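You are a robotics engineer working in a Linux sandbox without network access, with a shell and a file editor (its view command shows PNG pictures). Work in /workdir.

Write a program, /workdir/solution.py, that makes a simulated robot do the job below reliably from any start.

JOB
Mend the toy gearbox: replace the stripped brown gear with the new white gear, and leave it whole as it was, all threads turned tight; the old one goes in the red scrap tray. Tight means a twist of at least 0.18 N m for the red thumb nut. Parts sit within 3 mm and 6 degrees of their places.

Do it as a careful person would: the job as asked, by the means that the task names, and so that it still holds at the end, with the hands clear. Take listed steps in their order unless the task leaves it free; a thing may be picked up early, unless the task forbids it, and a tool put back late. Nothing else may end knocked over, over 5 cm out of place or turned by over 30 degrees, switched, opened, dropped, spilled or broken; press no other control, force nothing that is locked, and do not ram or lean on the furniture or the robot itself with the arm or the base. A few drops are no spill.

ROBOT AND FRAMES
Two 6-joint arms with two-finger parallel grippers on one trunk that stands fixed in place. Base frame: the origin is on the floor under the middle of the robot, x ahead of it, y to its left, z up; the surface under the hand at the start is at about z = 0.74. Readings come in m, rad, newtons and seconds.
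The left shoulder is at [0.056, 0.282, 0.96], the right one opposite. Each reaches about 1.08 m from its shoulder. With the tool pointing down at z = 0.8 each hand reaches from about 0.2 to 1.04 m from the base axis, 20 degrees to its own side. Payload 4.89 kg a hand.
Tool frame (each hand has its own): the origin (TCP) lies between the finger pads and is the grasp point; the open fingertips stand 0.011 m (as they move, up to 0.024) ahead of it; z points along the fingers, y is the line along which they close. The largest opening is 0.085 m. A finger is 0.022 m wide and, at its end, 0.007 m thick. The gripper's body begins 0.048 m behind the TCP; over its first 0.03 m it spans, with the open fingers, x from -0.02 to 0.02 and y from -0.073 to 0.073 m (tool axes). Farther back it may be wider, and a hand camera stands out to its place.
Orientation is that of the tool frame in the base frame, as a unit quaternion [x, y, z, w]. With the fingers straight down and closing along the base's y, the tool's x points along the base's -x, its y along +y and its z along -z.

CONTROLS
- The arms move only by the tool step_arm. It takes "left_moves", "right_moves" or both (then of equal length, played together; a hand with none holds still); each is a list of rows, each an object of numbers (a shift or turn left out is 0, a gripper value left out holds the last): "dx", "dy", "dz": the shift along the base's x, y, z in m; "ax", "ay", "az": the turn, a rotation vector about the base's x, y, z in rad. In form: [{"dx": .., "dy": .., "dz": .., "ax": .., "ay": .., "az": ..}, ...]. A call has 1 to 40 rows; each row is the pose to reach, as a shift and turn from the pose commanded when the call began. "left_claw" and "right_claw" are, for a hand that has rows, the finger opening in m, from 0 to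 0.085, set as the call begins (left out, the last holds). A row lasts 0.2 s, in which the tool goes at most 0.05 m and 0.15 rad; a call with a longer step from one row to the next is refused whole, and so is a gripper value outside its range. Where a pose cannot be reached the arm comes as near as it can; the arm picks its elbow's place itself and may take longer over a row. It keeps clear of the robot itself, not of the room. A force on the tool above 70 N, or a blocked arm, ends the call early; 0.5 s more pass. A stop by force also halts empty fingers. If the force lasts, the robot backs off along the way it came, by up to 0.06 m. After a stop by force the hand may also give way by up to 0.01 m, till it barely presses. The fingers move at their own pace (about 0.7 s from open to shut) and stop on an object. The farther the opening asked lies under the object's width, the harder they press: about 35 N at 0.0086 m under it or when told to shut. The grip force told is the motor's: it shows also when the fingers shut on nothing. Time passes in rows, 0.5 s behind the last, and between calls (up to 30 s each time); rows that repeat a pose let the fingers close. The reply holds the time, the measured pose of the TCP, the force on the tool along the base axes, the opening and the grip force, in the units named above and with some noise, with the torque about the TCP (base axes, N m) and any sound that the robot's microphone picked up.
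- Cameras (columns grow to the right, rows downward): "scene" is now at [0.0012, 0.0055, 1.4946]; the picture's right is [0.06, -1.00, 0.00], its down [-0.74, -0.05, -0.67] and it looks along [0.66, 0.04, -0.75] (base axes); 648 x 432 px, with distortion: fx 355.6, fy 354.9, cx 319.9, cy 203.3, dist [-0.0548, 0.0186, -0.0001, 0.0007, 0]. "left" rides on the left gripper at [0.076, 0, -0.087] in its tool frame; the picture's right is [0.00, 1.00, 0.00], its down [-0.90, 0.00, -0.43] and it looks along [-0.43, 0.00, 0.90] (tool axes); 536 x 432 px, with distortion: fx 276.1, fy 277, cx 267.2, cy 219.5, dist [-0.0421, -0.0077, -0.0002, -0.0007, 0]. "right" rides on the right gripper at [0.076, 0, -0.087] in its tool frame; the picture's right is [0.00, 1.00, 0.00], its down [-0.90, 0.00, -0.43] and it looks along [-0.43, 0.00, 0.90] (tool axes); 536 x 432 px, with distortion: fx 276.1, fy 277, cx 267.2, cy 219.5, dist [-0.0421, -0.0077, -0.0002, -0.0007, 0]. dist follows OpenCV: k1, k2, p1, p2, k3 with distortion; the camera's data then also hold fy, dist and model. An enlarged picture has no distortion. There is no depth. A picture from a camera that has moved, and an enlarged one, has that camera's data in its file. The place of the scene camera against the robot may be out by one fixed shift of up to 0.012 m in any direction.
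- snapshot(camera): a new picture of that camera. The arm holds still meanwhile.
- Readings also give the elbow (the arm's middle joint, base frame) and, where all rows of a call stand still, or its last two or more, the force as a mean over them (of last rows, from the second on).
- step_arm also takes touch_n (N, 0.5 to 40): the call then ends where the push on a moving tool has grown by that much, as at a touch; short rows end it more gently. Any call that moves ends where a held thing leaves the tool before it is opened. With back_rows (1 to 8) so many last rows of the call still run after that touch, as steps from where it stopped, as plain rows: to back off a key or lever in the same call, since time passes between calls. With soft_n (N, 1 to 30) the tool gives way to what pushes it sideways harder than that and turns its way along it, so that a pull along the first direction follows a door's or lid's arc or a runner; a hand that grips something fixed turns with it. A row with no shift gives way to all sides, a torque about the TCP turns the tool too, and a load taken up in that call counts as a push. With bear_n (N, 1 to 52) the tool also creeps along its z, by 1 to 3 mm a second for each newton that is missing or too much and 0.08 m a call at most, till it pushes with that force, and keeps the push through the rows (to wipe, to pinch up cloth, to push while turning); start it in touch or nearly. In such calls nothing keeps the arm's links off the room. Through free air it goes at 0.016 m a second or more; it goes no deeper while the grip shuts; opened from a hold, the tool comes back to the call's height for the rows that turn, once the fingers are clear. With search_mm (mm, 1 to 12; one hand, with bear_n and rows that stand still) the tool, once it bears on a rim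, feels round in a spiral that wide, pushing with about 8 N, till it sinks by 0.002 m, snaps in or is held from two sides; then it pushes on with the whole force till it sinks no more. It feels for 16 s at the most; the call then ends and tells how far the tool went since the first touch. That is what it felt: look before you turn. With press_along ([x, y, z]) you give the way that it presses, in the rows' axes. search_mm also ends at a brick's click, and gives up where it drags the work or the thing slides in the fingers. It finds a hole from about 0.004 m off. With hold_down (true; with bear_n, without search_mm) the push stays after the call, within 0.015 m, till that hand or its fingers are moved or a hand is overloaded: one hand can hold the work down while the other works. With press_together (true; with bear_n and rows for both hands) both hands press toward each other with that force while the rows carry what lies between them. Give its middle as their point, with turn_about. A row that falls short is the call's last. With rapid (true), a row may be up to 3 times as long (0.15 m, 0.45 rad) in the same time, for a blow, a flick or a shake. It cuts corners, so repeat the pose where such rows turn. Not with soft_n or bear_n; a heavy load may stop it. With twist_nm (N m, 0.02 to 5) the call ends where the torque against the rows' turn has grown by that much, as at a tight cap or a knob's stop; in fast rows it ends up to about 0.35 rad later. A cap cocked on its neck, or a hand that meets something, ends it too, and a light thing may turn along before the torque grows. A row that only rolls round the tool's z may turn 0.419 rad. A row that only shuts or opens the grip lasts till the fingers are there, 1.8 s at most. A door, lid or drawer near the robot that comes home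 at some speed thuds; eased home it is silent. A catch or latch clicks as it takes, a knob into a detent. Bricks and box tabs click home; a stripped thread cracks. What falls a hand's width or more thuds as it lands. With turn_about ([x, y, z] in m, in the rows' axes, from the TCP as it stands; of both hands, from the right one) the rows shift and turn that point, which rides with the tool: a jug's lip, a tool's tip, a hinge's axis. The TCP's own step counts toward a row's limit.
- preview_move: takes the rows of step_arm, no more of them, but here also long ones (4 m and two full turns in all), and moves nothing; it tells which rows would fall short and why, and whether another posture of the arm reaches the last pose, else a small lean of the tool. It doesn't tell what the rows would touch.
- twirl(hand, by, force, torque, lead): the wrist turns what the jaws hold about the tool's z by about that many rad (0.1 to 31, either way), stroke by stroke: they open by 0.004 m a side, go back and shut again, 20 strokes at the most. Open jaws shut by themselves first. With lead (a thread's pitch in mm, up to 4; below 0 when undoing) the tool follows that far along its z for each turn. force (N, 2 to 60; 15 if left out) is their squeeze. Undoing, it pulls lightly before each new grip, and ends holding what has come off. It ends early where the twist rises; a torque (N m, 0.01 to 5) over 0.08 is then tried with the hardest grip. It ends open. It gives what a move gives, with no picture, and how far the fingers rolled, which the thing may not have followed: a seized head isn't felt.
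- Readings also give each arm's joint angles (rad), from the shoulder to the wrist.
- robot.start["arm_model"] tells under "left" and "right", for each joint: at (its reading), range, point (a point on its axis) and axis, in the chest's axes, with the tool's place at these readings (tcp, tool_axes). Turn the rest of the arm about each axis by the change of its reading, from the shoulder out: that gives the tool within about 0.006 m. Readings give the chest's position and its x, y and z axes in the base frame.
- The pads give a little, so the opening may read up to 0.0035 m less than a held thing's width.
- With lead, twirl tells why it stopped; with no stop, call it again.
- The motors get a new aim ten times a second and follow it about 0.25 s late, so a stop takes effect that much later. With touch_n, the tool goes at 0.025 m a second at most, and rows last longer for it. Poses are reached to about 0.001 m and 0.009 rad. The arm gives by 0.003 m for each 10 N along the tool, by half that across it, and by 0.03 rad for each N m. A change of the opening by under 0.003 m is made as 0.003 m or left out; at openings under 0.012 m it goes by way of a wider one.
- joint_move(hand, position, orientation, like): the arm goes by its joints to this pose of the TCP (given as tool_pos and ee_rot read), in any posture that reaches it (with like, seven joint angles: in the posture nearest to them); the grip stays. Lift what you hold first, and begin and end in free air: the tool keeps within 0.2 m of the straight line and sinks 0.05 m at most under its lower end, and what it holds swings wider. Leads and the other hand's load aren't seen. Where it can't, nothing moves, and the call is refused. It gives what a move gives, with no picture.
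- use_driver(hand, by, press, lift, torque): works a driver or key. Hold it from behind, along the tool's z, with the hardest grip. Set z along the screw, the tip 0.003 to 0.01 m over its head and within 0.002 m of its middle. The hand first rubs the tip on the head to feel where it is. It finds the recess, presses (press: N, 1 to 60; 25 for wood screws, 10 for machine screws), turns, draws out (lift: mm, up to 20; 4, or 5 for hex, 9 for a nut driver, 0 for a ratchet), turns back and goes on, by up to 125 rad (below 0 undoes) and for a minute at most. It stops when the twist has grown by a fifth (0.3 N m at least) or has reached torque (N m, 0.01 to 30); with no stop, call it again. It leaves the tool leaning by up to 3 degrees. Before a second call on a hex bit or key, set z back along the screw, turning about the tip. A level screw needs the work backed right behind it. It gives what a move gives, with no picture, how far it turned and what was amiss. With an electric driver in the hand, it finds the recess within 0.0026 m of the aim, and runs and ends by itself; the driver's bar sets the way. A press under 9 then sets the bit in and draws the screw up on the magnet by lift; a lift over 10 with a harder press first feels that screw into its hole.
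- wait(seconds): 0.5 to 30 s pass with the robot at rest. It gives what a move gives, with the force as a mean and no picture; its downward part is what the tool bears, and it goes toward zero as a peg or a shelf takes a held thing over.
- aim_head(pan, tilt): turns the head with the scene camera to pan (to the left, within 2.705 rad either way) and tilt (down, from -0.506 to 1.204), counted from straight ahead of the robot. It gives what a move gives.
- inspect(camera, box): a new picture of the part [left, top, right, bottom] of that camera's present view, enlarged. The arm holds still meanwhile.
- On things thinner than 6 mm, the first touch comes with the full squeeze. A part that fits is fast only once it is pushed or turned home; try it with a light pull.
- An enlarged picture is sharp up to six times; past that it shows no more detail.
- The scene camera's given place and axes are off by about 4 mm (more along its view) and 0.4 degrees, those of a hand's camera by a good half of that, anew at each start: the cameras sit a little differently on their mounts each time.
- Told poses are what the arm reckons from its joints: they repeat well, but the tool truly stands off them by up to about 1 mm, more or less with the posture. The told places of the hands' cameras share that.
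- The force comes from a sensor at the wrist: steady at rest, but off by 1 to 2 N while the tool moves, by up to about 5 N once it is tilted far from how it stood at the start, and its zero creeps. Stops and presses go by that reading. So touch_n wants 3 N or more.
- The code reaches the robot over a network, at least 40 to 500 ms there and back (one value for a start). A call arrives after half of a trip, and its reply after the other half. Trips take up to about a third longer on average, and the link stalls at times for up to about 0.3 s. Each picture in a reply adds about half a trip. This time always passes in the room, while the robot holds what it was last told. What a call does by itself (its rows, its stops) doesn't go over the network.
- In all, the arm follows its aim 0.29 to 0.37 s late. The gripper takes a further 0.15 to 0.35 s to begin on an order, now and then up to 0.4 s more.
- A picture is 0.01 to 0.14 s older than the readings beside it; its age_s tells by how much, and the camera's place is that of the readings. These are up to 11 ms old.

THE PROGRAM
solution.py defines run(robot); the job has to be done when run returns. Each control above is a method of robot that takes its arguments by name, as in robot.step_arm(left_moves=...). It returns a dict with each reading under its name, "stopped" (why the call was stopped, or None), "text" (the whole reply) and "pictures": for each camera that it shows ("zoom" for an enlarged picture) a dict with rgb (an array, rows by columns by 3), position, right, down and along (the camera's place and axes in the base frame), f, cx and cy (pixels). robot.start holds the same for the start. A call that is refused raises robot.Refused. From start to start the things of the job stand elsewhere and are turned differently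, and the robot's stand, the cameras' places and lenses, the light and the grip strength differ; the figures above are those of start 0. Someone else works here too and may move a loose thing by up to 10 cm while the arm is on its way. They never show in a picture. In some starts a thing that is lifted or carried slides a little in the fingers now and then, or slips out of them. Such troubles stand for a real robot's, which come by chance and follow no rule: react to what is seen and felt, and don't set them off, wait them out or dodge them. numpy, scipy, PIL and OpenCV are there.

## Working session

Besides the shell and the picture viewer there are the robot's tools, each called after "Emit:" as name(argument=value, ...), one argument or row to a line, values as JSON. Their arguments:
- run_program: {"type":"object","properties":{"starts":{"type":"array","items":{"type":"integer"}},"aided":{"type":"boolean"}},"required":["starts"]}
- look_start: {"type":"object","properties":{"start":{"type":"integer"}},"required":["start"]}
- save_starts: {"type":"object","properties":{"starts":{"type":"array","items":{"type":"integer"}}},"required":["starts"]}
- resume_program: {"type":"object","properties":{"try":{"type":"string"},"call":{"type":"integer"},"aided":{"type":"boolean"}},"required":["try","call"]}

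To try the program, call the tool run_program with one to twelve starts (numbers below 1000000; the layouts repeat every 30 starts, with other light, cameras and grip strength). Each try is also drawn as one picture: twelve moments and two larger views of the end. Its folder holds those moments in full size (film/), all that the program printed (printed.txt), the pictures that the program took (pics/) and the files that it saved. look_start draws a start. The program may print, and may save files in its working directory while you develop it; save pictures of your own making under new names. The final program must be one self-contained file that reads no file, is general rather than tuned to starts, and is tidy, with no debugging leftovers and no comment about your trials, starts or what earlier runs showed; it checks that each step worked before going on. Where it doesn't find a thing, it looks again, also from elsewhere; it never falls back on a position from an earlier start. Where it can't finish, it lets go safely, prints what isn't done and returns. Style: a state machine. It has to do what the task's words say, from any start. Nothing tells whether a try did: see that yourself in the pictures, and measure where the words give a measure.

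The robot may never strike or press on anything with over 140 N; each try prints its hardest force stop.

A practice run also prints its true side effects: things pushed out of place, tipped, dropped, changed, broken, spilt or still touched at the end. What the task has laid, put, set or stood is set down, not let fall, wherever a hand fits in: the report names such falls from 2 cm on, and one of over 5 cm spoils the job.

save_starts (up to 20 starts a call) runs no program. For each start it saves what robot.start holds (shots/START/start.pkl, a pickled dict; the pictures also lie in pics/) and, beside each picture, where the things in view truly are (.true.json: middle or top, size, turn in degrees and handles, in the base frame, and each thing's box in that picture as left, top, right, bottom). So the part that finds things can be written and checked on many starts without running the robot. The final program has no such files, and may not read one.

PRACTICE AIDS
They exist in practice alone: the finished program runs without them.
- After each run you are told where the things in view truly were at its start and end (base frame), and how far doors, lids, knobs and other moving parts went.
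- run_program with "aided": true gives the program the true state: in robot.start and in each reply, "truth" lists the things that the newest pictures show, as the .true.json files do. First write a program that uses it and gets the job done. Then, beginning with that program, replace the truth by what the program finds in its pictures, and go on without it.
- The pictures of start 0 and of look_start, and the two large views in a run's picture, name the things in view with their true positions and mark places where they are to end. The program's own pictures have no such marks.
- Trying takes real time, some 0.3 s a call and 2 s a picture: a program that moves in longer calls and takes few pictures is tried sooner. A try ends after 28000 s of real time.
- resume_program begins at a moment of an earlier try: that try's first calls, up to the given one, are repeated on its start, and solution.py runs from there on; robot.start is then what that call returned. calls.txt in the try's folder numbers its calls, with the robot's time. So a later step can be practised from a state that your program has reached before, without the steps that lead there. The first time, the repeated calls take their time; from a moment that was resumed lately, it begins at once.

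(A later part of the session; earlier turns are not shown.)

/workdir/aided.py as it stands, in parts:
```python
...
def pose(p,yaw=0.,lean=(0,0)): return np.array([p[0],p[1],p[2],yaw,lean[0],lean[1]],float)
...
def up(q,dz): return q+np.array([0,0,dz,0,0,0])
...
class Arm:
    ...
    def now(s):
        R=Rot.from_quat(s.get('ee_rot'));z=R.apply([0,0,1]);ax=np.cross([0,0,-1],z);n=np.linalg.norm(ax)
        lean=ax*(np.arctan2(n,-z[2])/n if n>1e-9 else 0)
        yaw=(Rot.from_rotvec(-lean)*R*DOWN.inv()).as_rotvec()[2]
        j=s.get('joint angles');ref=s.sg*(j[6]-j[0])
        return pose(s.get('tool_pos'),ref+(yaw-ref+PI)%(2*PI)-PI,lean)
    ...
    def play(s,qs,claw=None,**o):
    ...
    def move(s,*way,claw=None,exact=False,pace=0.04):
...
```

Emit:
run_program(
  starts=[1,5],
  aided=true,
)

```text
start 1: the program ran to its end; ended at 592 s after 199 calls; force stops 0; side effects: none; picture: runs/014_start1/film.png
truly, at the start (base frame, m): gearbox case middle [0.722, -0.13, 0.776], turned -90.0 degrees; new white gear middle [0.852, -0.161, 0.751], turned -9.0 degrees; orange gear middle [0.722, -0.159, 0.759], turned -90.0 degrees; green gear middle [0.722, -0.192, 0.762], turned -90.0 degrees; blue gear middle [0.722, -0.13, 0.768], turned -90.0 degrees; clear bridge middle [0.722, -0.13, 0.791], turned -90.0 degrees; red thumb nut middle [0.722, -0.13, 0.803], turned -90.0 degrees; stripped brown gear middle [0.722, -0.097, 0.763], turned -90.0 degrees; scrap tray top [0.708, 0.065, 0.744], turned -80.0 degrees; circuit board middle [0.702, -0.495, 0.748], turned 0.0 degrees; red lamp lens middle [0.587, -0.505, 0.747], turned -90.0 degrees; red scrap tray middle [0.708, 0.065, 0.752], turned -80.0 degrees; green power button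 middle [0.587, -0.56, 0.752], turned -90.0 degrees; handset case middle [0.597, -0.68, 0.748], turned -90.0 degrees; handset cover middle [0.827, -0.68, 0.76], turned -90.0 degrees
truly, at the end (base frame, m): gearbox case middle [0.722, -0.13, 0.776], turned -90.0 degrees; new white gear middle [0.722, -0.096, 0.763], turned -99.0 degrees; orange gear middle [0.722, -0.158, 0.759], turned -90.0 degrees; green gear middle [0.722, -0.191, 0.762], turned -90.0 degrees; blue gear middle [0.722, -0.13, 0.768], turned -92.0 degrees; clear bridge middle [0.722, -0.13, 0.791], turned -90.0 degrees; red thumb nut middle [0.722, -0.13, 0.803], turned 70.0 degrees; stripped brown gear middle [0.708, 0.066, 0.755], turned -91.0 degrees; scrap tray top [0.708, 0.065, 0.744], turned -80.0 degrees; red scrap tray middle [0.708, 0.065, 0.752], turned -80.0 degrees; gearbox leaflet middle [1.049, -0.098, 0.873], turned -82.0 degrees

start 5: the program ran to its end; ended at 633 s after 200 calls; force stops 0; side effects: none; picture: runs/014_start5/film.png
truly, at the start (base frame, m): gearbox case middle [0.872, -0.03, 0.776], turned -90.0 degrees; new white gear middle [0.806, -0.238, 0.751], turned -180.0 degrees; orange gear middle [0.872, -0.058, 0.759], turned -90.0 degrees; green gear middle [0.872, -0.091, 0.762], turned -90.0 degrees; blue gear middle [0.872, -0.03, 0.768], turned -90.0 degrees; clear bridge middle [0.872, -0.03, 0.791], turned -90.0 degrees; red thumb nut middle [0.872, -0.03, 0.803], turned -90.0 degrees; stripped brown gear middle [0.872, 0.004, 0.763], turned -90.0 degrees; scrap tray top [0.971, 0.005, 0.744], turned -179.0 degrees; red lamp lens middle [0.737, -0.405, 0.747], turned -90.0 degrees; green power button middle [0.737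, -0.46, 0.752], turned -90.0 degrees; circuit board middle [0.852, -0.395, 0.748], turned 0.0 degrees; handset case middle [0.747, -0.58, 0.748], turned -90.0 degrees
truly, at the end (base frame, m): gearbox case middle [0.872, -0.029, 0.776], turned -90.0 degrees; new white gear middle [0.872, 0.004, 0.763], turned 180.0 degrees; orange gear middle [0.873, -0.058, 0.759], turned -90.0 degrees; green gear middle [0.873, -0.091, 0.762], turned -90.0 degrees; blue gear middle [0.872, -0.029, 0.768], turned -89.0 degrees; clear bridge middle [0.872, -0.029, 0.791], turned -90.0 degrees; red thumb nut middle [0.872, -0.029, 0.803], turned 75.0 degrees; stripped brown gear middle [0.976, 0.006, 0.755], turned 25.0 degrees; scrap tray top [0.971, 0.005, 0.744], turned -179.0 degrees; red scrap tray middle [0.971, 0.005, 0.752], turned -179.0 degrees; gearbox leaflet middle [1.191, 0.009, 0.873], turned -82.0 degrees; circuit board middle [0.852, -0.395, 0.748], turned 0.0 degrees; red lamp lens middle [0.737, -0.405, 0.747], turned -90.0 degrees
```

```bash
cd /workdir; ls runs/014_start5 | head; grep -A70 "STATE laid stripped" runs/014_start5/log.txt | grep -v STATE | cut -c1-190 | head -64
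```

```text
calls.txt
film
film.png
log.txt
meta.pkl
pics
printed.txt
solution.py
   t 346.7 aim [ 0.8649 -0.0002  0.86   -1.5708] err [ 0.7  0.3 -0.2  0.2  0.1 -0.1] F [-0.2, -0.3, 0.4] w 0.0853 0.0  
   t 347.9 aim [ 0.872   0.0035  0.835  -1.5708] err [-0.3 -0.2  0.1  0.2  0.1 -0.1] F [0.6, -0.7, 0.4] w 0.0853 0.1  
   t 352.1 aim [ 0.806  -0.238   0.95   -1.5708] err [ 0.4  0.   0.   0.2  0.1 -0.1] F [0.2, 0.5, 0.5] w 0.0853 0.0  
   t 354.4 aim [ 0.806  -0.238   0.865  -1.5708] err [ 0.   0.5 -0.1  0.2  0.1  0.1] F [0.0, 0.8, 0.2] w 0.032 0.1  
   t 355.8 aim [ 0.806  -0.238   0.8183 -1.5708] err [ 0.3  0.  -0.4  0.2  0.1  0.1] F [0.5, 0.1, 0.3] w 0.032 0.1  
   t 357.9 aim [ 0.806  -0.238   0.7733 -1.5708] err [-0.2  0.3 -0.7  0.2  0.1  0.1] F [-0.1, -0.4, 0.9] w 0.032 0.2  
   t 359.6 aim [ 0.806  -0.238   0.7733 -1.5708] err [-0.2  0.4 -0.5  0.2  0.1  0.1] F [-0.1, -0.2, 1.3] w 0.0161 33.0  
HAND grip new white gear [-0.4 -0.8 21.8] tilt 0 yaw -180.0 w 0.0161
   t 362.4 aim [ 0.806  -0.238   0.7933 -1.5708] err [ 0.5  0.4 -0.4  0.2  0.1  0.1] F [0.5, -0.2, 0.1] w 0.0161 33.2  
HAND lift new white gear [-0.4 -0.5 21.9] tilt 0 yaw -180.0 w 0.0161
   t 366.1 aim [ 0.8649 -0.0002  0.86   -1.5708] err [-0.2  0.1 -0.5  0.2  0.1  0.1] F [0.2, -0.1, 0.3] w 0.0161 32.9  
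HAND over new white gear [-0.9 -0.7 22.5] tilt 0 yaw -180.0 w 0.0161
   t 368.2 aim [ 0.8737  0.0044  0.8145 -1.5708] err [-0.1 -0.1 -0.3  0.2  0.1  0.1] F [0.5, -0.3, 0.2] w 0.0161 32.6  
HAND above new white gear [-1.3 -0.6 22.2] tilt 0 yaw -180.0 w 0.0161
   t 372.1 aim [ 0.8737  0.0044  0.7815 -1.5708] err [-0.1 -0.   3.5  0.2  0.1  0.1] F [0.0, -0.2, 1.0] w 0.0161 32.2 stopped in row 12 (right hand): the force on the tool changed by as much
HAND seated new white gear [-1.4 -0.6 22. ] tilt 0 yaw -180.0 w 0.0161
   t 373.9 aim [ 0.8737  0.0044  0.785  -1.5708] err [-0.1  0.1  0.   0.2  0.1  0.1] F [0.0, -0.4, 0.7] w 0.032 0.0  
   t 375.7 aim [ 0.8737  0.0044  0.815  -1.5708] err [-0.1 -0.1 -0.4  0.2  0.1  0.1] F [-0.2, 0.3, 0.1] w 0.032 0.0  
   t 377.3 aim [ 0.872  -0.03    0.86   -1.5708] err [-0.3 -0.4  0.3  0.2  0.2  0. ] F [0.2, -0.1, 0.9] w 0.0853 0.1  
   t 378.5 aim [ 0.872  -0.03    0.835  -1.5708] err [-0.1 -0.3 -0.9  0.2  0.2  0. ] F [0.5, -0.4, 0.4] w 0.0853 0.0  
   t 381.9 aim [ 0.732  -0.049   0.95   -1.5708] err [ 0.2  0.1 -0.1  0.2  0.2 -0.2] F [0.4, 0.4, -0.2] w 0.0853 0.0  
   t 384.7 aim [ 0.732  -0.049   0.865  -1.5708] err [-0.1  0.3  0.   0.2  0.1  0.1] F [0.2, 0.1, 0.2] w 0.0341 0.1  
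   t 386.2 aim [ 0.732  -0.049   0.8313 -1.5708] err [ 0.   0.2 -0.6  0.2  0.1  0.1] F [-0.5, 0.0, 0.6] w 0.0341 0.1  
   t 388.3 aim [ 0.732  -0.049   0.7863 -1.5708] err [ 0.6  0.6 -0.1  0.2  0.1  0.1] F [0.2, 0.4, 0.6] w 0.0341 0.0  
   t 389.7 aim [ 0.732  -0.049   0.7863 -1.5708] err [0.6 0.5 0.2 0.2 0.1 0.1] F [0.1, 0.1, 1.3] w 0.0179 32.2  
HAND grip blue gear [-0.5 -0.6 30.5] tilt 1 yaw -89.0 w 0.0179
   t 392.4 aim [ 0.732  -0.049   0.8063 -1.5708] err [ 0.2  0.3 -0.2  0.2  0.1  0.1] F [-0.2, -0.2, -0.1] w 0.0179 32.8  
HAND lift blue gear [-1.3 -0.2 30.1] tilt 1 yaw -89.0 w 0.0179
   t 395.3 aim [ 0.872  -0.03    0.86   -1.5708] err [ 0.1 -0.1 -0.1  0.2  0.1  0.1] F [0.3, -0.1, 0.9] w 0.0179 32.7  
HAND over blue gear [-0.9 -0.1 29.9] tilt 0 yaw -89.0 w 0.0179
   t 396.8 aim [ 0.8731 -0.0291  0.8579 -1.5708] err [ 0.1 -0.1  0.1  0.2  0.1  0.1] F [0.1, 0.2, 0.7] w 0.0179 32.2  
HAND above blue gear [-0.8 -0.2 30. ] tilt 0 yaw -89.0 w 0.0179
   t 403.0 aim [ 0.8731 -0.0291  0.7949 -1.5708] err [-0.3 -0.3  3.8  0.2  0.1  0.1] F [0.3, -0.3, 1.5] w 0.0179 32.4 stopped in row 24 (right hand): the force on the tool changed by as much
HAND seated blue gear [-0.6 -0.8 29.7] tilt 0 yaw -89.0 w 0.0179
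   t 404.7 aim [ 0.8731 -0.0291  0.7987 -1.5708] err [-0.3 -0.3  0.   0.2  0.1  0.1] F [0.1, -0.2, 1.1] w 0.0341 0.1  
   t 406.6 aim [ 0.8731 -0.0291  0.8287 -1.5708] err [-0.1 -0.2  0.1  0.2  0.1  0.1] F [0.2, 0.3, -0.1] w 0.0341 0.0  
   t 408.6 aim [ 0.872  -0.03    0.86   -1.5708] err [-0.2 -0.5 -0.1  0.2  0.2  0. ] F [0.1, 0.2, 0.5] w 0.0853 0.0  
   t 409.8 aim [ 0.872  -0.03    0.835  -1.5708] err [ 0.1 -0.4 -0.5  0.2  0.2  0. ] F [0.4, 0.0, 1.0] w 0.0853 0.0  
   t 412.8 aim [ 0.788  -0.05    0.95   -1.5708] err [-0.4  0.1 -0.7  0.2  0.2 -0.1] F [0.4, 0.2, -0.1] w 0.0853 0.0  
   t 415.7 aim [ 0.788  -0.05    0.865  -1.5708] err [ 0.  -0.1 -0.7  0.2  0.2  0. ] F [-0.5, 0.1, 0.8] w 0.038 0.1  
   t 417.4 aim [ 0.788  -0.05    0.8108 -1.5708] err [-0.2 -0.4 -0.2  0.2  0.2  0. ] F [0.4, -0.2, 0.6] w 0.038 0.0  
   t 419.5 aim [ 0.788  -0.05    0.7658 -1.5708] err [ 0.1 -0.5 -0.6  0.2  0.2  0. ] F [-0.2, -0.3, 0.5] w 0.038 0.1  
   t 421.1 aim [ 0.788  -0.05    0.7658 -1.5708] err [ 0.1 -0.5 -0.5  0.2  0.2  0. ] F [-0.1, -0.5, 1.4] w 0.0221 32.6  
HAND grip clear bridge [ 0.4 -1.1 20.3] tilt 0 yaw -90.0 w 0.0221
   t 423.9 aim [ 0.788  -0.05    0.7858 -1.5708] err [ 0.3 -0.3 -0.5  0.2  0.2  0. ] F [-0.5, -0.1, -0.4] w 0.0221 33.4  
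HAND lift clear bridge [ 0.2 -0.3 20.3] tilt 0 yaw -90.0 w 0.0221
   t 426.6 aim [ 0.872  -0.03    0.86   -1.5708] err [-0.3  0.  -1.   0.2  0.1  0.1] F [0.2, 0.1, -0.3] w 0.0221 33.0  
HAND over clear bridge [-0.  -0.7 20. ] tilt 0 yaw -90.0 w 0.0221
   t 428.4 aim [ 0.8737 -0.03    0.836  -1.5708] err [ 0.3 -0.5 -0.   0.2  0.2  0. ] F [0.1, 0.3, 0.5] w 0.0221 33.0  
HAND above clear bridge [ 0.4 -1.  21. ] tilt 0 yaw -90.0 w 0.0221
   t 431.1 aim [ 0.8737 -0.03    0.807  -1.5708] err [ 0.4 -0.1 14.   0.2  0.2  0. ] F [-0.5, -0.1, 0.2] w 0.0221 33.1 stopped in row 8 (right hand): the force on the tool changed by as much
   t 433.1 aim [ 0.8737 -0.03    0.807  -1.5708] err [-0.1 -0.1  4.5  0.2  0.2  0. ] F [-0.5, -0.4, 1.5] w 0.0221 32.9 stopped in row 5 (right hand): the force on the tool changed by as much
HAND seated clear bridge [ 0.  -0.6 20.5] tilt 0 yaw -90.0 w 0.0221
   t 434.9 aim [ 0.8737 -0.03    0.8115 -1.5708] err [-0.1 -0.1  0.1  0.2  0.2  0. ] F [0.1, -0.1, 0.7] w 0.0385 0.0  
   t 436.7 aim [ 0.8737 -0.03    0.8415 -1.5708] err [-0.3 -0.2  0.1  0.2  0.2  0. ] F [-0.3, 0.2, -0.3] w 0.0385 0.1  
   t 438.5 aim [ 0.872  -0.03    0.86   -1.5708] err [ 0.2  0.1 -0.2  0.2  0.2 -0.1] F [0.3, 0.3, 0.1] w 0.0853 0.1  
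   t 439.7 aim [ 0.872  -0.03    0.835  -1.5708] err [-0.1  0.  -0.5  0.2  0.1 -0.1] F [0.4, -0.4, 0.3] w 0.0853 0.1  
   t 443.2 aim [ 0.739  -0.115   0.95   -1.5708] err [ 0.  -0.4 -0.1  0.2  0.2 -0.1] F [0.6, 0.4, 0.4] w 0.0853 0.0  
   t 445.5 aim [ 0.739  -0.115   0.865  -1.5708] err [ 0.4 -0.1  0.1  0.2  0.1 -0.1] F [-0.1, 0.1, 1.0] w 0.0424 0.1  
   t 446.9 aim [ 0.739  -0.115   0.8113 -1.5708] err [-0.1 -0.1  0.   0.2  0.1  0.1] F [0.5, -0.2, 0.5] w 0.0424 0.1  
   t 449.0 aim [ 0.739  -0.115   0.7663 -1.5708] err [-0.1 -0.2 -0.2  0.2  0.1 -0.1] F [-0.2, -0.1, 0.5] w 0.0424 0.0  
   t 450.5 aim [ 0.739  -0.115   0.7663 -1.5708] err [-0.1 -0.2 -0.2  0.2  0.1 -0.1] F [0.1, -0.1, 0.4] w 0.026 32.7  
HAND grip red thumb nut [ 0.2 -0.9 19.1] tilt 0 yaw 89.0 w 0.026
```

```bash
cd /workdir; sed '/^def run(robot)/,$d' aided.py > base.py; cat base.py > solution.py; cat >> solution.py <<'E'
def run(robot):
    o=Arm(robot,'left',robot.start); o.move(pose([0.35,0.62,1.08]))
    a=Arm(robot,'right',o.st); rng=np.random.default_rng(0)
    res={}
    for k in range(8):
        q=pose([rng.uniform(.6,.8),rng.uniform(-.25,0),rng.uniform(.85,.9)],-PI/2)
        for name,h,n,sep in (('2',.002,1,1),('2.4',.0024,1,1),('3',.003,1,1),('5',.005,1,1),('8',.008,1,1),('3x3',.009,3,1),('1.4',.0014,1,1),('3j',.003,1,0)):
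            a.move(q+np.r_[rng.normal(0,.01,2),.02,0,0,0])
            if sep:
                a.move(up(q,h)); a.play([up(q,h*(1-(i+1)/n)) for i in range(n)])
            else: a.move(q,exact=True)
            e=(a.now()-q)*[1e3,1e3,1e3,57.3,57.3,57.3]
            res.setdefault(name,[]).append(e)
    for n,e in res.items(): print(n,np.sqrt(np.mean(np.square(e),0)).round(2),np.abs(e).max(0).round(2))
    a.move(q,exact=True)
    for k in range(10):
        e=a.now()-q; print((e*[1e3,1e3,1e3,57.3,57.3,57.3]).round(1),end='; ')
        c=a.aim.copy(); c[:2]-=e[:2]*(k>=5)
        a.play([up(c,.003),up(c,.003),c])
E
```

```text
(no output)
```

Emit:
run_program(
  starts=[1],
)

```text
start 1: the program ran to its end; ended at 201 s after 196 calls; force stops 0; side effects: none; picture: runs/015_start1/film.png
truly, at the start (base frame, m): gearbox case middle [0.722, -0.13, 0.776], turned -90.0 degrees; new white gear middle [0.852, -0.161, 0.751], turned -9.0 degrees; orange gear middle [0.722, -0.159, 0.759], turned -90.0 degrees; green gear middle [0.722, -0.192, 0.762], turned -90.0 degrees; blue gear middle [0.722, -0.13, 0.768], turned -90.0 degrees; clear bridge middle [0.722, -0.13, 0.791], turned -90.0 degrees; red thumb nut middle [0.722, -0.13, 0.803], turned -90.0 degrees; stripped brown gear middle [0.722, -0.097, 0.763], turned -90.0 degrees; scrap tray top [0.708, 0.065, 0.744], turned -80.0 degrees; circuit board middle [0.702, -0.495, 0.748], turned 0.0 degrees; red lamp lens middle [0.587, -0.505, 0.747], turned -90.0 degrees; red scrap tray middle [0.708, 0.065, 0.752], turned -80.0 degrees; green power button middle [0.587, -0.56, 0.752], turned -90.0 degrees; handset case middle [0.597, -0.68, 0.748], turned -90.0 degrees; handset cover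 middle [0.827, -0.68, 0.76], turned -90.0 degrees
truly, at the end (base frame, m): gearbox case middle [0.722, -0.13, 0.776], turned -90.0 degrees; new white gear middle [0.852, -0.161, 0.751], turned -9.0 degrees; orange gear middle [0.722, -0.159, 0.759], turned -90.0 degrees; green gear middle [0.722, -0.192, 0.762], turned -90.0 degrees; blue gear middle [0.722, -0.13, 0.768], turned -90.0 degrees; clear bridge middle [0.722, -0.13, 0.791], turned -90.0 degrees; red thumb nut middle [0.722, -0.13, 0.803], turned -90.0 degrees; stripped brown gear middle [0.722, -0.097, 0.763], turned -90.0 degrees; scrap tray top [0.708, 0.065, 0.744], turned -80.0 degrees; red scrap tray middle [0.708, 0.065, 0.752], turned -80.0 degrees; gearbox leaflet middle [1.049, -0.098, 0.873], turned -82.0 degrees
2 [0.32 0.38 0.3  0.   0.17 0.09] [0.59 0.65 0.39 0.   0.24 0.24]
2.4 [0.2  0.26 0.34 0.   0.17 0.09] [0.33 0.45 0.42 0.   0.24 0.24]
3 [0.19 0.39 0.23 0.   0.16 0.  ] [0.41 0.55 0.31 0.   0.16 0.  ]
5 [0.25 0.4  0.3  0.   0.16 0.  ] [0.58 0.75 0.55 0.   0.16 0.  ]
8 [0.18 0.31 0.25 0.   0.15 0.03] [0.39 0.47 0.43 0.   0.16 0.08]
3x3 [0.31 0.23 0.34 0.   0.16 0.  ] [0.64 0.35 0.62 0.   0.16 0.  ]
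1.4 [0.22 0.25 0.25 0.   0.16 0.  ] [0.48 0.39 0.35 0.   0.16 0.  ]
3j [0.27 0.13 0.33 0.   0.15 0.04] [0.44 0.21 0.5  0.   0.16 0.08]
[ 0.4  0.1  0.  -0.  -0.2  0. ]; [ 0.3  0.1  0.  -0.  -0.2  0. ]; [ 0.3  0.1  0.  -0.  -0.2  0. ]; [ 0.2  0.1  0.1 -0.  -0.2  0. ]; [ 0.2  0.1  0.1 -0.  -0.2  0. ]; [ 0.1  0.1  0.3 -0.  -0.2  0. ]; [-0.2  0.1  0.6 -0.  -0.2  0. ]; [ 0.1  0.1  0.4 -0.  -0.2  0. ]; [-0.   0.2  0.4 -0.  -0.2  0. ]; [-0.1  0.2  0.5 -0.  -0.2  0. ];
```

```bash
cd /workdir; cp aided.py solution.py
```

```text
(no output)
```

Emit:
run_program(
  starts=[2,3,4,6,7,8,9,11,14,19,25,28],
  aided=true,
)

```text
start 2: the program ran to its end; ended at 252 s after 41 calls; force stops 0; side effects: none; picture: runs/016_start2/film.png
truly, at the start (base frame, m): gearbox case middle [0.772, 0.02, 0.776], turned -90.0 degrees; new white gear middle [0.727, -0.169, 0.751], turned -167.0 degrees; orange gear middle [0.772, -0.009, 0.759], turned -90.0 degrees; green gear middle [0.772, -0.042, 0.762], turned -90.0 degrees; blue gear middle [0.772, 0.02, 0.768], turned -90.0 degrees; clear bridge middle [0.772, 0.02, 0.791], turned -90.0 degrees; red thumb nut middle [0.772, 0.02, 0.803], turned -90.0 degrees; stripped brown gear middle [0.772, 0.053, 0.763], turned -90.0 degrees; scrap tray top [0.671, 0.21, 0.744], turned -68.0 degrees; red lamp lens middle [0.637, -0.355, 0.747], turned -90.0 degrees; circuit board middle [0.752, -0.345, 0.748], turned 0.0 degrees; green power button middle [0.637, -0.41, 0.752], turned -90.0 degrees; red scrap tray middle [0.671, 0.21, 0.752], turned -68.0 degrees; handset case middle [0.647, -0.53, 0.748], turned -90.0 degrees; handset cover middle [0.877, -0.53, 0.76], turned -90.0 degrees
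truly, at the end (base frame, m): gearbox case middle [0.772, 0.02, 0.776], turned -90.0 degrees; new white gear middle [0.727, -0.169, 0.751], turned -167.0 degrees; orange gear middle [0.772, -0.008, 0.759], turned -90.0 degrees; green gear middle [0.772, -0.041, 0.762], turned -90.0 degrees; blue gear middle [0.772, 0.02, 0.768], turned -90.0 degrees; clear bridge middle [0.772, 0.021, 0.791], turned -90.0 degrees; red thumb nut middle [0.776, 0.036, 0.809], turned -11.0 degrees; stripped brown gear middle [0.772, 0.054, 0.763], turned -90.0 degrees; scrap tray top [0.671, 0.21, 0.744], turned -68.0 degrees; red scrap tray middle [0.671, 0.21, 0.752], turned -68.0 degrees; gearbox leaflet middle [1.066, -0.024, 0.873], turned -75.0 degrees
FAIL Fail('move')

start 3: the program ran to its end; ended at 660 s after 197 calls; force stops 0; side effects: none; picture: runs/016_start3/film.png
truly, at the start (base frame, m): gearbox case middle [0.722, -0.13, 0.776], turned -90.0 degrees; new white gear middle [0.642, -0.178, 0.751], turned 13.0 degrees; orange gear middle [0.722, -0.158, 0.759], turned -90.0 degrees; green gear middle [0.722, -0.191, 0.762], turned -90.0 degrees; blue gear middle [0.722, -0.13, 0.768], turned -90.0 degrees; clear bridge middle [0.722, -0.13, 0.791], turned -90.0 degrees; red thumb nut middle [0.722, -0.13, 0.803], turned -90.0 degrees; stripped brown gear middle [0.722, -0.096, 0.763], turned -90.0 degrees; scrap tray top [0.604, 0.02, 0.744], turned -87.0 degrees; red scrap tray middle [0.604, 0.02, 0.752], turned -87.0 degrees; red lamp lens middle [0.587, -0.505, 0.747], turned -90.0 degrees; green power button middle [0.587, -0.56, 0.752], turned -90.0 degrees; circuit board middle [0.702, -0.495, 0.748], turned 0.0 degrees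; handset case middle [0.597, -0.68, 0.748], turned -90.0 degrees
truly, at the end (base frame, m): gearbox case middle [0.722, -0.13, 0.776], turned -90.0 degrees; new white gear middle [0.722, -0.096, 0.763], turned 14.0 degrees; orange gear middle [0.722, -0.158, 0.759], turned -89.0 degrees; green gear middle [0.722, -0.191, 0.762], turned -89.0 degrees; blue gear middle [0.722, -0.13, 0.768], turned -83.0 degrees; clear bridge middle [0.722, -0.13, 0.791], turned -90.0 degrees; red thumb nut middle [0.722, -0.13, 0.803], turned 75.0 degrees; stripped brown gear middle [0.604, 0.02, 0.755], turned -91.0 degrees; scrap tray top [0.604, 0.02, 0.744], turned -87.0 degrees; red scrap tray middle [0.604, 0.02, 0.752], turned -87.0 degrees; gearbox leaflet middle [0.973, -0.136, 0.873], turned -103.0 degrees; circuit board middle [0.702, -0.495, 0.748], turned 0.0 degrees; red lamp lens middle [0.587, -0.505, 0.747], turned -90.0 degrees

start 4: the program ran to its end; ended at 677 s after 197 calls; force stops 0; side effects: none; picture: runs/016_start4/film.png
truly, at the start (base frame, m): gearbox case middle [0.672, -0.13, 0.776], turned -90.0 degrees; new white gear middle [0.762, -0.187, 0.751], turned -118.0 degrees; orange gear middle [0.672, -0.158, 0.759], turned -90.0 degrees; green gear middle [0.672, -0.191, 0.762], turned -90.0 degrees; blue gear middle [0.672, -0.13, 0.768], turned -90.0 degrees; clear bridge middle [0.672, -0.13, 0.791], turned -90.0 degrees; red thumb nut middle [0.672, -0.13, 0.803], turned -90.0 degrees; stripped brown gear middle [0.672, -0.096, 0.763], turned -90.0 degrees; scrap tray top [0.537, -0.009, 0.744], turned -62.0 degrees; red lamp lens middle [0.537, -0.505, 0.747], turned -90.0 degrees; circuit board middle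 [0.652, -0.495, 0.748], turned 0.0 degrees; green power button middle [0.537, -0.56, 0.752], turned -90.0 degrees; red scrap tray middle [0.537, -0.009, 0.752], turned -62.0 degrees; handset case middle [0.547, -0.68, 0.748], turned -90.0 degrees
truly, at the end (base frame, m): gearbox case middle [0.672, -0.13, 0.776], turned -90.0 degrees; new white gear middle [0.671, -0.096, 0.763], turned 160.0 degrees; orange gear middle [0.672, -0.158, 0.759], turned -89.0 degrees; green gear middle [0.672, -0.191, 0.762], turned -89.0 degrees; blue gear middle [0.671, -0.13, 0.768], turned -83.0 degrees; clear bridge middle [0.672, -0.13, 0.791], turned -90.0 degrees; red thumb nut middle [0.672, -0.13, 0.803], turned 72.0 degrees; stripped brown gear middle [0.537, -0.009, 0.755], turned -90.0 degrees; scrap tray top [0.537, -0.009, 0.744], turned -62.0 degrees; red scrap tray middle [0.537, -0.009, 0.752], turned -62.0 degrees; gearbox leaflet middle [0.958, -0.201, 0.873], turned -101.0 degrees; circuit board middle [0.652, -0.495, 0.748], turned 0.0 degrees; red lamp lens middle [0.537, -0.505, 0.747], turned -90.0 degrees

start 6: the program ran to its end; ended at 653 s after 208 calls; force stops 0; side effects: none; picture: runs/016_start6/film.png
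truly, at the start (base frame, m): gearbox case middle [0.722, -0.13, 0.776], turned -90.0 degrees; new white gear middle [0.813, -0.142, 0.751], turned 97.0 degrees; orange gear middle [0.722, -0.158, 0.759], turned -90.0 degrees; green gear middle [0.722, -0.191, 0.762], turned -90.0 degrees; blue gear middle [0.722, -0.13, 0.768], turned -90.0 degrees; clear bridge middle [0.722, -0.13, 0.791], turned -90.0 degrees; red thumb nut middle [0.722, -0.13, 0.803], turned -90.0 degrees; stripped brown gear middle [0.722, -0.096, 0.763], turned -90.0 degrees; scrap tray top [0.603, -0.013, 0.744], turned -119.0 degrees; red lamp lens middle [0.587, -0.505, 0.747], turned -90.0 degrees; green power button middle [0.587, -0.56, 0.752], turned -90.0 degrees; circuit board middle [0.702, -0.495, 0.748], turned 0.0 degrees; red scrap tray middle [0.603, -0.013, 0.752], turned -119.0 degrees; handset case middle [0.597, -0.68, 0.748], turned -90.0 degrees
truly, at the end (base frame, m): gearbox case middle [0.722, -0.129, 0.776], turned -90.0 degrees; new white gear middle [0.722, -0.096, 0.763], turned 8.0 degrees; orange gear middle [0.723, -0.158, 0.759], turned -90.0 degrees; green gear middle [0.723, -0.191, 0.762], turned -90.0 degrees; blue gear middle [0.722, -0.13, 0.768], turned -90.0 degrees; clear bridge middle [0.722, -0.13, 0.791], turned -90.0 degrees; red thumb nut middle [0.722, -0.129, 0.803], turned 76.0 degrees; stripped brown gear middle [0.603, -0.013, 0.755], turned -90.0 degrees; scrap tray top [0.603, -0.013, 0.744], turned -119.0 degrees; red scrap tray middle [0.603, -0.013, 0.752], turned -119.0 degrees; gearbox leaflet middle [0.985, -0.218, 0.873], turned -100.0 degrees; circuit board middle [0.702, -0.495, 0.748], turned 0.0 degrees

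start 7: the program ran to its end; ended at 652 s after 198 calls; force stops 0; side effects: none; picture: runs/016_start7/film.png
truly, at the start (base frame, m): gearbox case middle [0.822, -0.13, 0.776], turned -90.0 degrees; new white gear middle [0.757, -0.325, 0.751], turned -96.0 degrees; orange gear middle [0.822, -0.158, 0.759], turned -90.0 degrees; green gear middle [0.822, -0.191, 0.762], turned -90.0 degrees; blue gear middle [0.822, -0.13, 0.768], turned -90.0 degrees; clear bridge middle [0.822, -0.13, 0.791], turned -90.0 degrees; red thumb nut middle [0.822, -0.13, 0.803], turned -90.0 degrees; stripped brown gear middle [0.822, -0.096, 0.763], turned -90.0 degrees; scrap tray top [0.704, -0.024, 0.744], turned -117.0 degrees; red lamp lens middle [0.687, -0.505, 0.747], turned -90.0 degrees; red scrap tray middle [0.704, -0.024, 0.752], turned -117.0 degrees; green power button middle [0.687, -0.56, 0.752], turned -90.0 degrees; circuit board middle [0.802, -0.495, 0.748], turned 0.0 degrees
truly, at the end (base frame, m): gearbox case middle [0.822, -0.13, 0.776], turned -90.0 degrees; new white gear middle [0.822, -0.097, 0.763], turned -96.0 degrees; orange gear middle [0.822, -0.158, 0.759], turned -89.0 degrees; green gear middle [0.823, -0.192, 0.762], turned -90.0 degrees; blue gear middle [0.822, -0.13, 0.768], turned -96.0 degrees; clear bridge middle [0.822, -0.13, 0.791], turned -90.0 degrees; red thumb nut middle [0.822, -0.13, 0.803], turned 77.0 degrees; stripped brown gear middle [0.704, -0.023, 0.755], turned -91.0 degrees; scrap tray top [0.704, -0.024, 0.744], turned -117.0 degrees; gearbox leaflet middle [1.004, -0.21, 0.873], turned -91.0 degrees; red scrap tray middle [0.704, -0.024, 0.752], turned -117.0 degrees; circuit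 board middle [0.802, -0.495, 0.748], turned 0.0 degrees; red lamp lens middle [0.687, -0.505, 0.747], turned -90.0 degrees

start 8: the program ran to its end; ended at 349 s after 90 calls; force stops 0; side effects: none; picture: runs/016_start8/film.png
truly, at the start (base frame, m): gearbox case middle [0.772, -0.08, 0.776], turned -90.0 degrees; new white gear middle [0.676, -0.313, 0.751], turned -125.0 degrees; orange gear middle [0.772, -0.108, 0.759], turned -90.0 degrees; green gear middle [0.772, -0.141, 0.762], turned -90.0 degrees; blue gear middle [0.772, -0.08, 0.768], turned -90.0 degrees; clear bridge middle [0.772, -0.08, 0.791], turned -90.0 degrees; red thumb nut middle [0.772, -0.08, 0.803], turned -90.0 degrees; stripped brown gear middle [0.772, -0.046, 0.763], turned -90.0 degrees; scrap tray top [0.628, 0.018, 0.744], turned -87.0 degrees; red lamp lens middle [0.637, -0.455, 0.747], turned -90.0 degrees; green power button middle [0.637, -0.51, 0.752], turned -90.0 degrees; circuit board middle [0.752, -0.445, 0.748], turned 0.0 degrees; red scrap tray middle [0.628, 0.018, 0.752], turned -87.0 degrees; handset case middle [0.647, -0.63, 0.748], turned -90.0 degrees
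truly, at the end (base frame, m): gearbox case middle [0.772, -0.08, 0.776], turned -90.0 degrees; new white gear middle [0.676, -0.313, 0.751], turned -125.0 degrees; orange gear middle [0.772, -0.109, 0.759], turned -90.0 degrees; green gear middle [0.772, -0.142, 0.762], turned -90.0 degrees; blue gear middle [0.632, -0.099, 0.756], turned -90.0 degrees; clear bridge middle [0.689, -0.144, 0.745], turned -90.0 degrees; red thumb nut middle [0.641, -0.164, 0.747], turned 90.0 degrees; stripped brown gear middle [0.772, -0.047, 0.763], turned -95.0 degrees; scrap tray top [0.628, 0.018, 0.744], turned -87.0 degrees; red scrap tray middle [0.628, 0.018, 0.752], turned -87.0 degrees; gearbox leaflet middle [0.996, -0.091, 0.873], turned -101.0 degrees
FAIL Fail('move')

start 9: the program ran to its end; ended at 266 s after 58 calls; force stops 0; side effects: none; picture: runs/016_start9/film.png
truly, at the start (base frame, m): gearbox case middle [0.722, -0.13, 0.776], turned -90.0 degrees; new white gear middle [0.727, 0.041, 0.751], turned 163.0 degrees; orange gear middle [0.722, -0.159, 0.759], turned -90.0 degrees; green gear middle [0.722, -0.192, 0.762], turned -90.0 degrees; blue gear middle [0.722, -0.13, 0.768], turned -90.0 degrees; clear bridge middle [0.722, -0.13, 0.791], turned -90.0 degrees; red thumb nut middle [0.722, -0.13, 0.803], turned -90.0 degrees; stripped brown gear middle [0.722, -0.097, 0.763], turned -90.0 degrees; scrap tray top [0.601, -0.191, 0.744], turned 84.0 degrees; red lamp lens middle [0.587, -0.505, 0.747], turned -90.0 degrees; green power button middle [0.587, -0.56, 0.752], turned -90.0 degrees; circuit board middle [0.702, -0.495, 0.748], turned 0.0 degrees; red scrap tray middle [0.601, -0.191, 0.752], turned 84.0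 degrees; handset case middle [0.597, -0.68, 0.748], turned -90.0 degrees
truly, at the end (base frame, m): gearbox case middle [0.722, -0.131, 0.776], turned -90.0 degrees; new white gear middle [0.727, 0.041, 0.751], turned 163.0 degrees; orange gear middle [0.722, -0.159, 0.759], turned -90.0 degrees; green gear middle [0.722, -0.192, 0.762], turned -89.0 degrees; blue gear middle [0.722, -0.131, 0.768], turned -90.0 degrees; clear bridge middle [0.722, -0.13, 0.791], turned -90.0 degrees; red thumb nut middle [0.654, -0.278, 0.747], turned 106.0 degrees; stripped brown gear middle [0.722, -0.097, 0.763], turned -90.0 degrees; scrap tray top [0.601, -0.191, 0.744], turned 84.0 degrees; red scrap tray middle [0.601, -0.191, 0.752], turned 84.0 degrees; gearbox leaflet middle [0.977, -0.223, 0.873], turned -83.0 degrees
FAIL Fail('move')

start 11: the program ran to its end; ended at 278 s after 45 calls; force stops 0; side effects: none; picture: runs/016_start11/film.png
truly, at the start (base frame, m): gearbox case middle [0.872, -0.13, 0.776], turned -90.0 degrees; new white gear middle [0.962, -0.179, 0.751], turned 9.0 degrees; orange gear middle [0.872, -0.159, 0.759], turned -90.0 degrees; green gear middle [0.872, -0.192, 0.762], turned -90.0 degrees; blue gear middle [0.872, -0.13, 0.768], turned -90.0 degrees; clear bridge middle [0.872, -0.13, 0.791], turned -90.0 degrees; red thumb nut middle [0.872, -0.13, 0.803], turned -90.0 degrees; stripped brown gear middle [0.872, -0.097, 0.763], turned -90.0 degrees; scrap tray top [0.77, 0.069, 0.744], turned -81.0 degrees; red lamp lens middle [0.737, -0.505, 0.747], turned -90.0 degrees; red scrap tray middle [0.77, 0.069, 0.752], turned -81.0 degrees; green power button middle [0.737, -0.56, 0.752], turned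 -90.0 degrees; circuit board middle [0.852, -0.495, 0.748], turned 0.0 degrees
truly, at the end (base frame, m): gearbox case middle [0.872, -0.13, 0.776], turned -90.0 degrees; new white gear middle [0.962, -0.179, 0.751], turned 9.0 degrees; orange gear middle [0.871, -0.159, 0.759], turned -90.0 degrees; green gear middle [0.871, -0.192, 0.762], turned -90.0 degrees; blue gear middle [0.871, -0.131, 0.768], turned -90.0 degrees; clear bridge middle [0.871, -0.13, 0.791], turned -90.0 degrees; red thumb nut middle [0.8, -0.207, 0.747], turned 105.0 degrees; stripped brown gear middle [0.871, -0.097, 0.763], turned -90.0 degrees; scrap tray top [0.77, 0.069, 0.744], turned -81.0 degrees; red scrap tray middle [0.77, 0.069, 0.752], turned -81.0 degrees; circuit board middle [0.852, -0.495, 0.748], turned 0.0 degrees; gearbox leaflet middle [1.111, -0.225, 0.873], turned -88.0 degrees
FAIL Fail('move')

start 14: the program ran to its end; ended at 308 s after 75 calls; force stops 0; side effects: none; picture: runs/016_start14/film.png
truly, at the start (base frame, m): gearbox case middle [0.722, -0.13, 0.776], turned -90.0 degrees; new white gear middle [0.829, 0.029, 0.751], turned -180.0 degrees; orange gear middle [0.722, -0.158, 0.759], turned -90.0 degrees; green gear middle [0.722, -0.191, 0.762], turned -90.0 degrees; blue gear middle [0.722, -0.13, 0.768], turned -90.0 degrees; clear bridge middle [0.722, -0.13, 0.791], turned -90.0 degrees; red thumb nut middle [0.722, -0.13, 0.803], turned -90.0 degrees; stripped brown gear middle [0.722, -0.096, 0.763], turned -90.0 degrees; scrap tray top [0.655, 0.043, 0.744], turned -66.0 degrees; red scrap tray middle [0.655, 0.043, 0.752], turned -66.0 degrees; red lamp lens middle [0.587, -0.505, 0.747], turned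 -90.0 degrees; green power button middle [0.587, -0.56, 0.752], turned -90.0 degrees; circuit board middle [0.702, -0.495, 0.748], turned 0.0 degrees; handset case middle [0.597, -0.68, 0.748], turned -90.0 degrees
truly, at the end (base frame, m): gearbox case middle [0.722, -0.129, 0.776], turned -90.0 degrees; new white gear middle [0.829, 0.029, 0.751], turned -180.0 degrees; orange gear middle [0.722, -0.157, 0.759], turned -90.0 degrees; green gear middle [0.722, -0.191, 0.762], turned -90.0 degrees; blue gear middle [0.582, -0.15, 0.756], turned -89.0 degrees; clear bridge middle [0.638, -0.15, 0.745], turned -90.0 degrees; red thumb nut middle [0.59, -0.214, 0.747], turned 91.0 degrees; stripped brown gear middle [0.722, -0.095, 0.763], turned -90.0 degrees; scrap tray top [0.655, 0.043, 0.744], turned -66.0 degrees; red scrap tray middle [0.655, 0.043, 0.752], turned -66.0 degrees; circuit board middle [0.702, -0.495, 0.748], turned 0.0 degrees; green power button middle [0.587, -0.56, 0.752], turned -90.0 degrees; gearbox leaflet middle [1.009, -0.198, 0.873], turned -99.0 degrees
FAIL Fail('move')

start 19: the program ran to its end; ended at 654 s after 197 calls; force stops 0; side effects: none; picture: runs/016_start19/film.png
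truly, at the start (base frame, m): gearbox case middle [0.872, -0.03, 0.776], turned -90.0 degrees; new white gear middle [0.713, -0.047, 0.751], turned -150.0 degrees; orange gear middle [0.872, -0.059, 0.759], turned -90.0 degrees; green gear middle [0.872, -0.092, 0.762], turned -90.0 degrees; blue gear middle [0.872, -0.03, 0.768], turned -90.0 degrees; clear bridge middle [0.872, -0.03, 0.791], turned -90.0 degrees; red thumb nut middle [0.872, -0.03, 0.803], turned -90.0 degrees; stripped brown gear middle [0.872, 0.003, 0.763], turned -90.0 degrees; scrap tray top [0.782, 0.174, 0.744], turned -78.0 degrees; red lamp lens middle [0.737, -0.405, 0.747], turned -90.0 degrees; red scrap tray middle [0.782, 0.174, 0.752], turned -78.0 degrees; green power button middle [0.737, -0.46, 0.752], turned -90.0 degrees; circuit board middle [0.852, -0.395, 0.748], turned 0.0 degrees; handset case middle [0.747, -0.58, 0.748], turned -90.0 degrees
truly, at the end (base frame, m): gearbox case middle [0.872, -0.03, 0.776], turned -90.0 degrees; new white gear middle [0.872, 0.004, 0.763], turned -150.0 degrees; orange gear middle [0.872, -0.058, 0.759], turned -89.0 degrees; green gear middle [0.872, -0.091, 0.762], turned -89.0 degrees; blue gear middle [0.872, -0.029, 0.768], turned -89.0 degrees; clear bridge middle [0.872, -0.03, 0.791], turned -90.0 degrees; red thumb nut middle [0.872, -0.03, 0.803], turned 76.0 degrees; stripped brown gear middle [0.784, 0.176, 0.755], turned 40.0 degrees; scrap tray top [0.782, 0.174, 0.744], turned -78.0 degrees; red scrap tray middle [0.782, 0.174, 0.752], turned -78.0 degrees; gearbox leaflet middle [1.195, -0.004, 0.873], turned -84.0 degrees; circuit board middle [0.852, -0.395, 0.748], turned 0.0 degrees

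start 25: the program ran to its end; ended at 201 s after 42 calls; force stops 0; side effects: none; picture: runs/016_start25/film.png
truly, at the start (base frame, m): gearbox case middle [0.772, -0.13, 0.776], turned -90.0 degrees; new white gear middle [0.881, 0.007, 0.751], turned 46.0 degrees; orange gear middle [0.772, -0.159, 0.759], turned -90.0 degrees; green gear middle [0.772, -0.192, 0.762], turned -90.0 degrees; blue gear middle [0.772, -0.13, 0.768], turned -90.0 degrees; clear bridge middle [0.772, -0.13, 0.791], turned -90.0 degrees; red thumb nut middle [0.772, -0.13, 0.803], turned -90.0 degrees; stripped brown gear middle [0.772, -0.097, 0.763], turned -90.0 degrees; scrap tray top [0.641, -0.194, 0.744], turned -2.0 degrees; red lamp lens middle [0.637, -0.505, 0.747], turned -90.0 degrees; circuit board middle [0.752, -0.495, 0.748], turned 0.0 degrees; green power button middle [0.637, -0.56, 0.752], turned -90.0 degrees; red scrap tray middle [0.641, -0.194, 0.752], turned -2.0 degrees; handset case middle [0.647, -0.68, 0.748], turned -90.0 degrees; handset cover middle [0.877, -0.68, 0.76], turned -90.0 degrees
truly, at the end (base frame, m): gearbox case middle [0.772, -0.13, 0.776], turned -90.0 degrees; new white gear middle [0.881, 0.007, 0.751], turned 46.0 degrees; orange gear middle [0.772, -0.158, 0.759], turned -90.0 degrees; green gear middle [0.773, -0.191, 0.762], turned -90.0 degrees; blue gear middle [0.772, -0.13, 0.768], turned -90.0 degrees; clear bridge middle [0.772, -0.129, 0.791], turned -90.0 degrees; red thumb nut middle [0.772, -0.13, 0.807], turned -140.0 degrees; stripped brown gear middle [0.772, -0.096, 0.763], turned -90.0 degrees; scrap tray top [0.641, -0.194, 0.744], turned -2.0 degrees; red scrap tray middle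 [0.641, -0.194, 0.752], turned -2.0 degrees; circuit board middle [0.752, -0.495, 0.748], turned 0.0 degrees; gearbox leaflet middle [1.06, -0.112, 0.873], turned -100.0 degrees
FAIL Fail('lost')

start 28: the program ran to its end; ended at 632 s after 197 calls; force stops 0; side effects: none; picture: runs/016_start28/film.png
truly, at the start (base frame, m): gearbox case middle [0.672, -0.03, 0.776], turned -90.0 degrees; new white gear middle [0.515, -0.013, 0.751], turned 72.0 degrees; orange gear middle [0.672, -0.059, 0.759], turned -90.0 degrees; green gear middle [0.672, -0.092, 0.762], turned -90.0 degrees; blue gear middle [0.672, -0.03, 0.768], turned -90.0 degrees; clear bridge middle [0.672, -0.03, 0.791], turned -90.0 degrees; red thumb nut middle [0.672, -0.03, 0.803], turned -90.0 degrees; stripped brown gear middle [0.672, 0.003, 0.763], turned -90.0 degrees; scrap tray top [0.553, 0.141, 0.744], turned -99.0 degrees; red scrap tray middle [0.553, 0.141, 0.752], turned -99.0 degrees; circuit board middle [0.652, -0.395, 0.748], turned 0.0 degrees; red lamp lens middle [0.537, -0.405, 0.747], turned -90.0 degrees; green power button middle [0.537, -0.46, 0.752], turned -90.0 degrees; gearbox leaflet middle [0.891, -0.103, 0.873], turned -73.0 degrees
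truly, at the end (base frame, m): gearbox case middle [0.672, -0.03, 0.776], turned -90.0 degrees; new white gear middle [0.671, 0.003, 0.763], turned 70.0 degrees; orange gear middle [0.672, -0.059, 0.759], turned -89.0 degrees; green gear middle [0.672, -0.092, 0.762], turned -89.0 degrees; blue gear middle [0.672, -0.03, 0.768], turned -89.0 degrees; clear bridge middle [0.672, -0.03, 0.791], turned -90.0 degrees; red thumb nut middle [0.672, -0.03, 0.803], turned 77.0 degrees; stripped brown gear middle [0.553, 0.142, 0.755], turned -89.0 degrees; scrap tray top [0.553, 0.141, 0.744], turned -99.0 degrees; gearbox leaflet middle [0.891, -0.103, 0.873], turned -73.0 degrees; red scrap tray middle [0.553, 0.141, 0.752], turned -99.0 degrees; circuit board middle [0.652, -0.395, 0.748], turned 0.0 degrees; red lamp lens middle [0.537, -0.405, 0.747], turned -90.0 degrees
```

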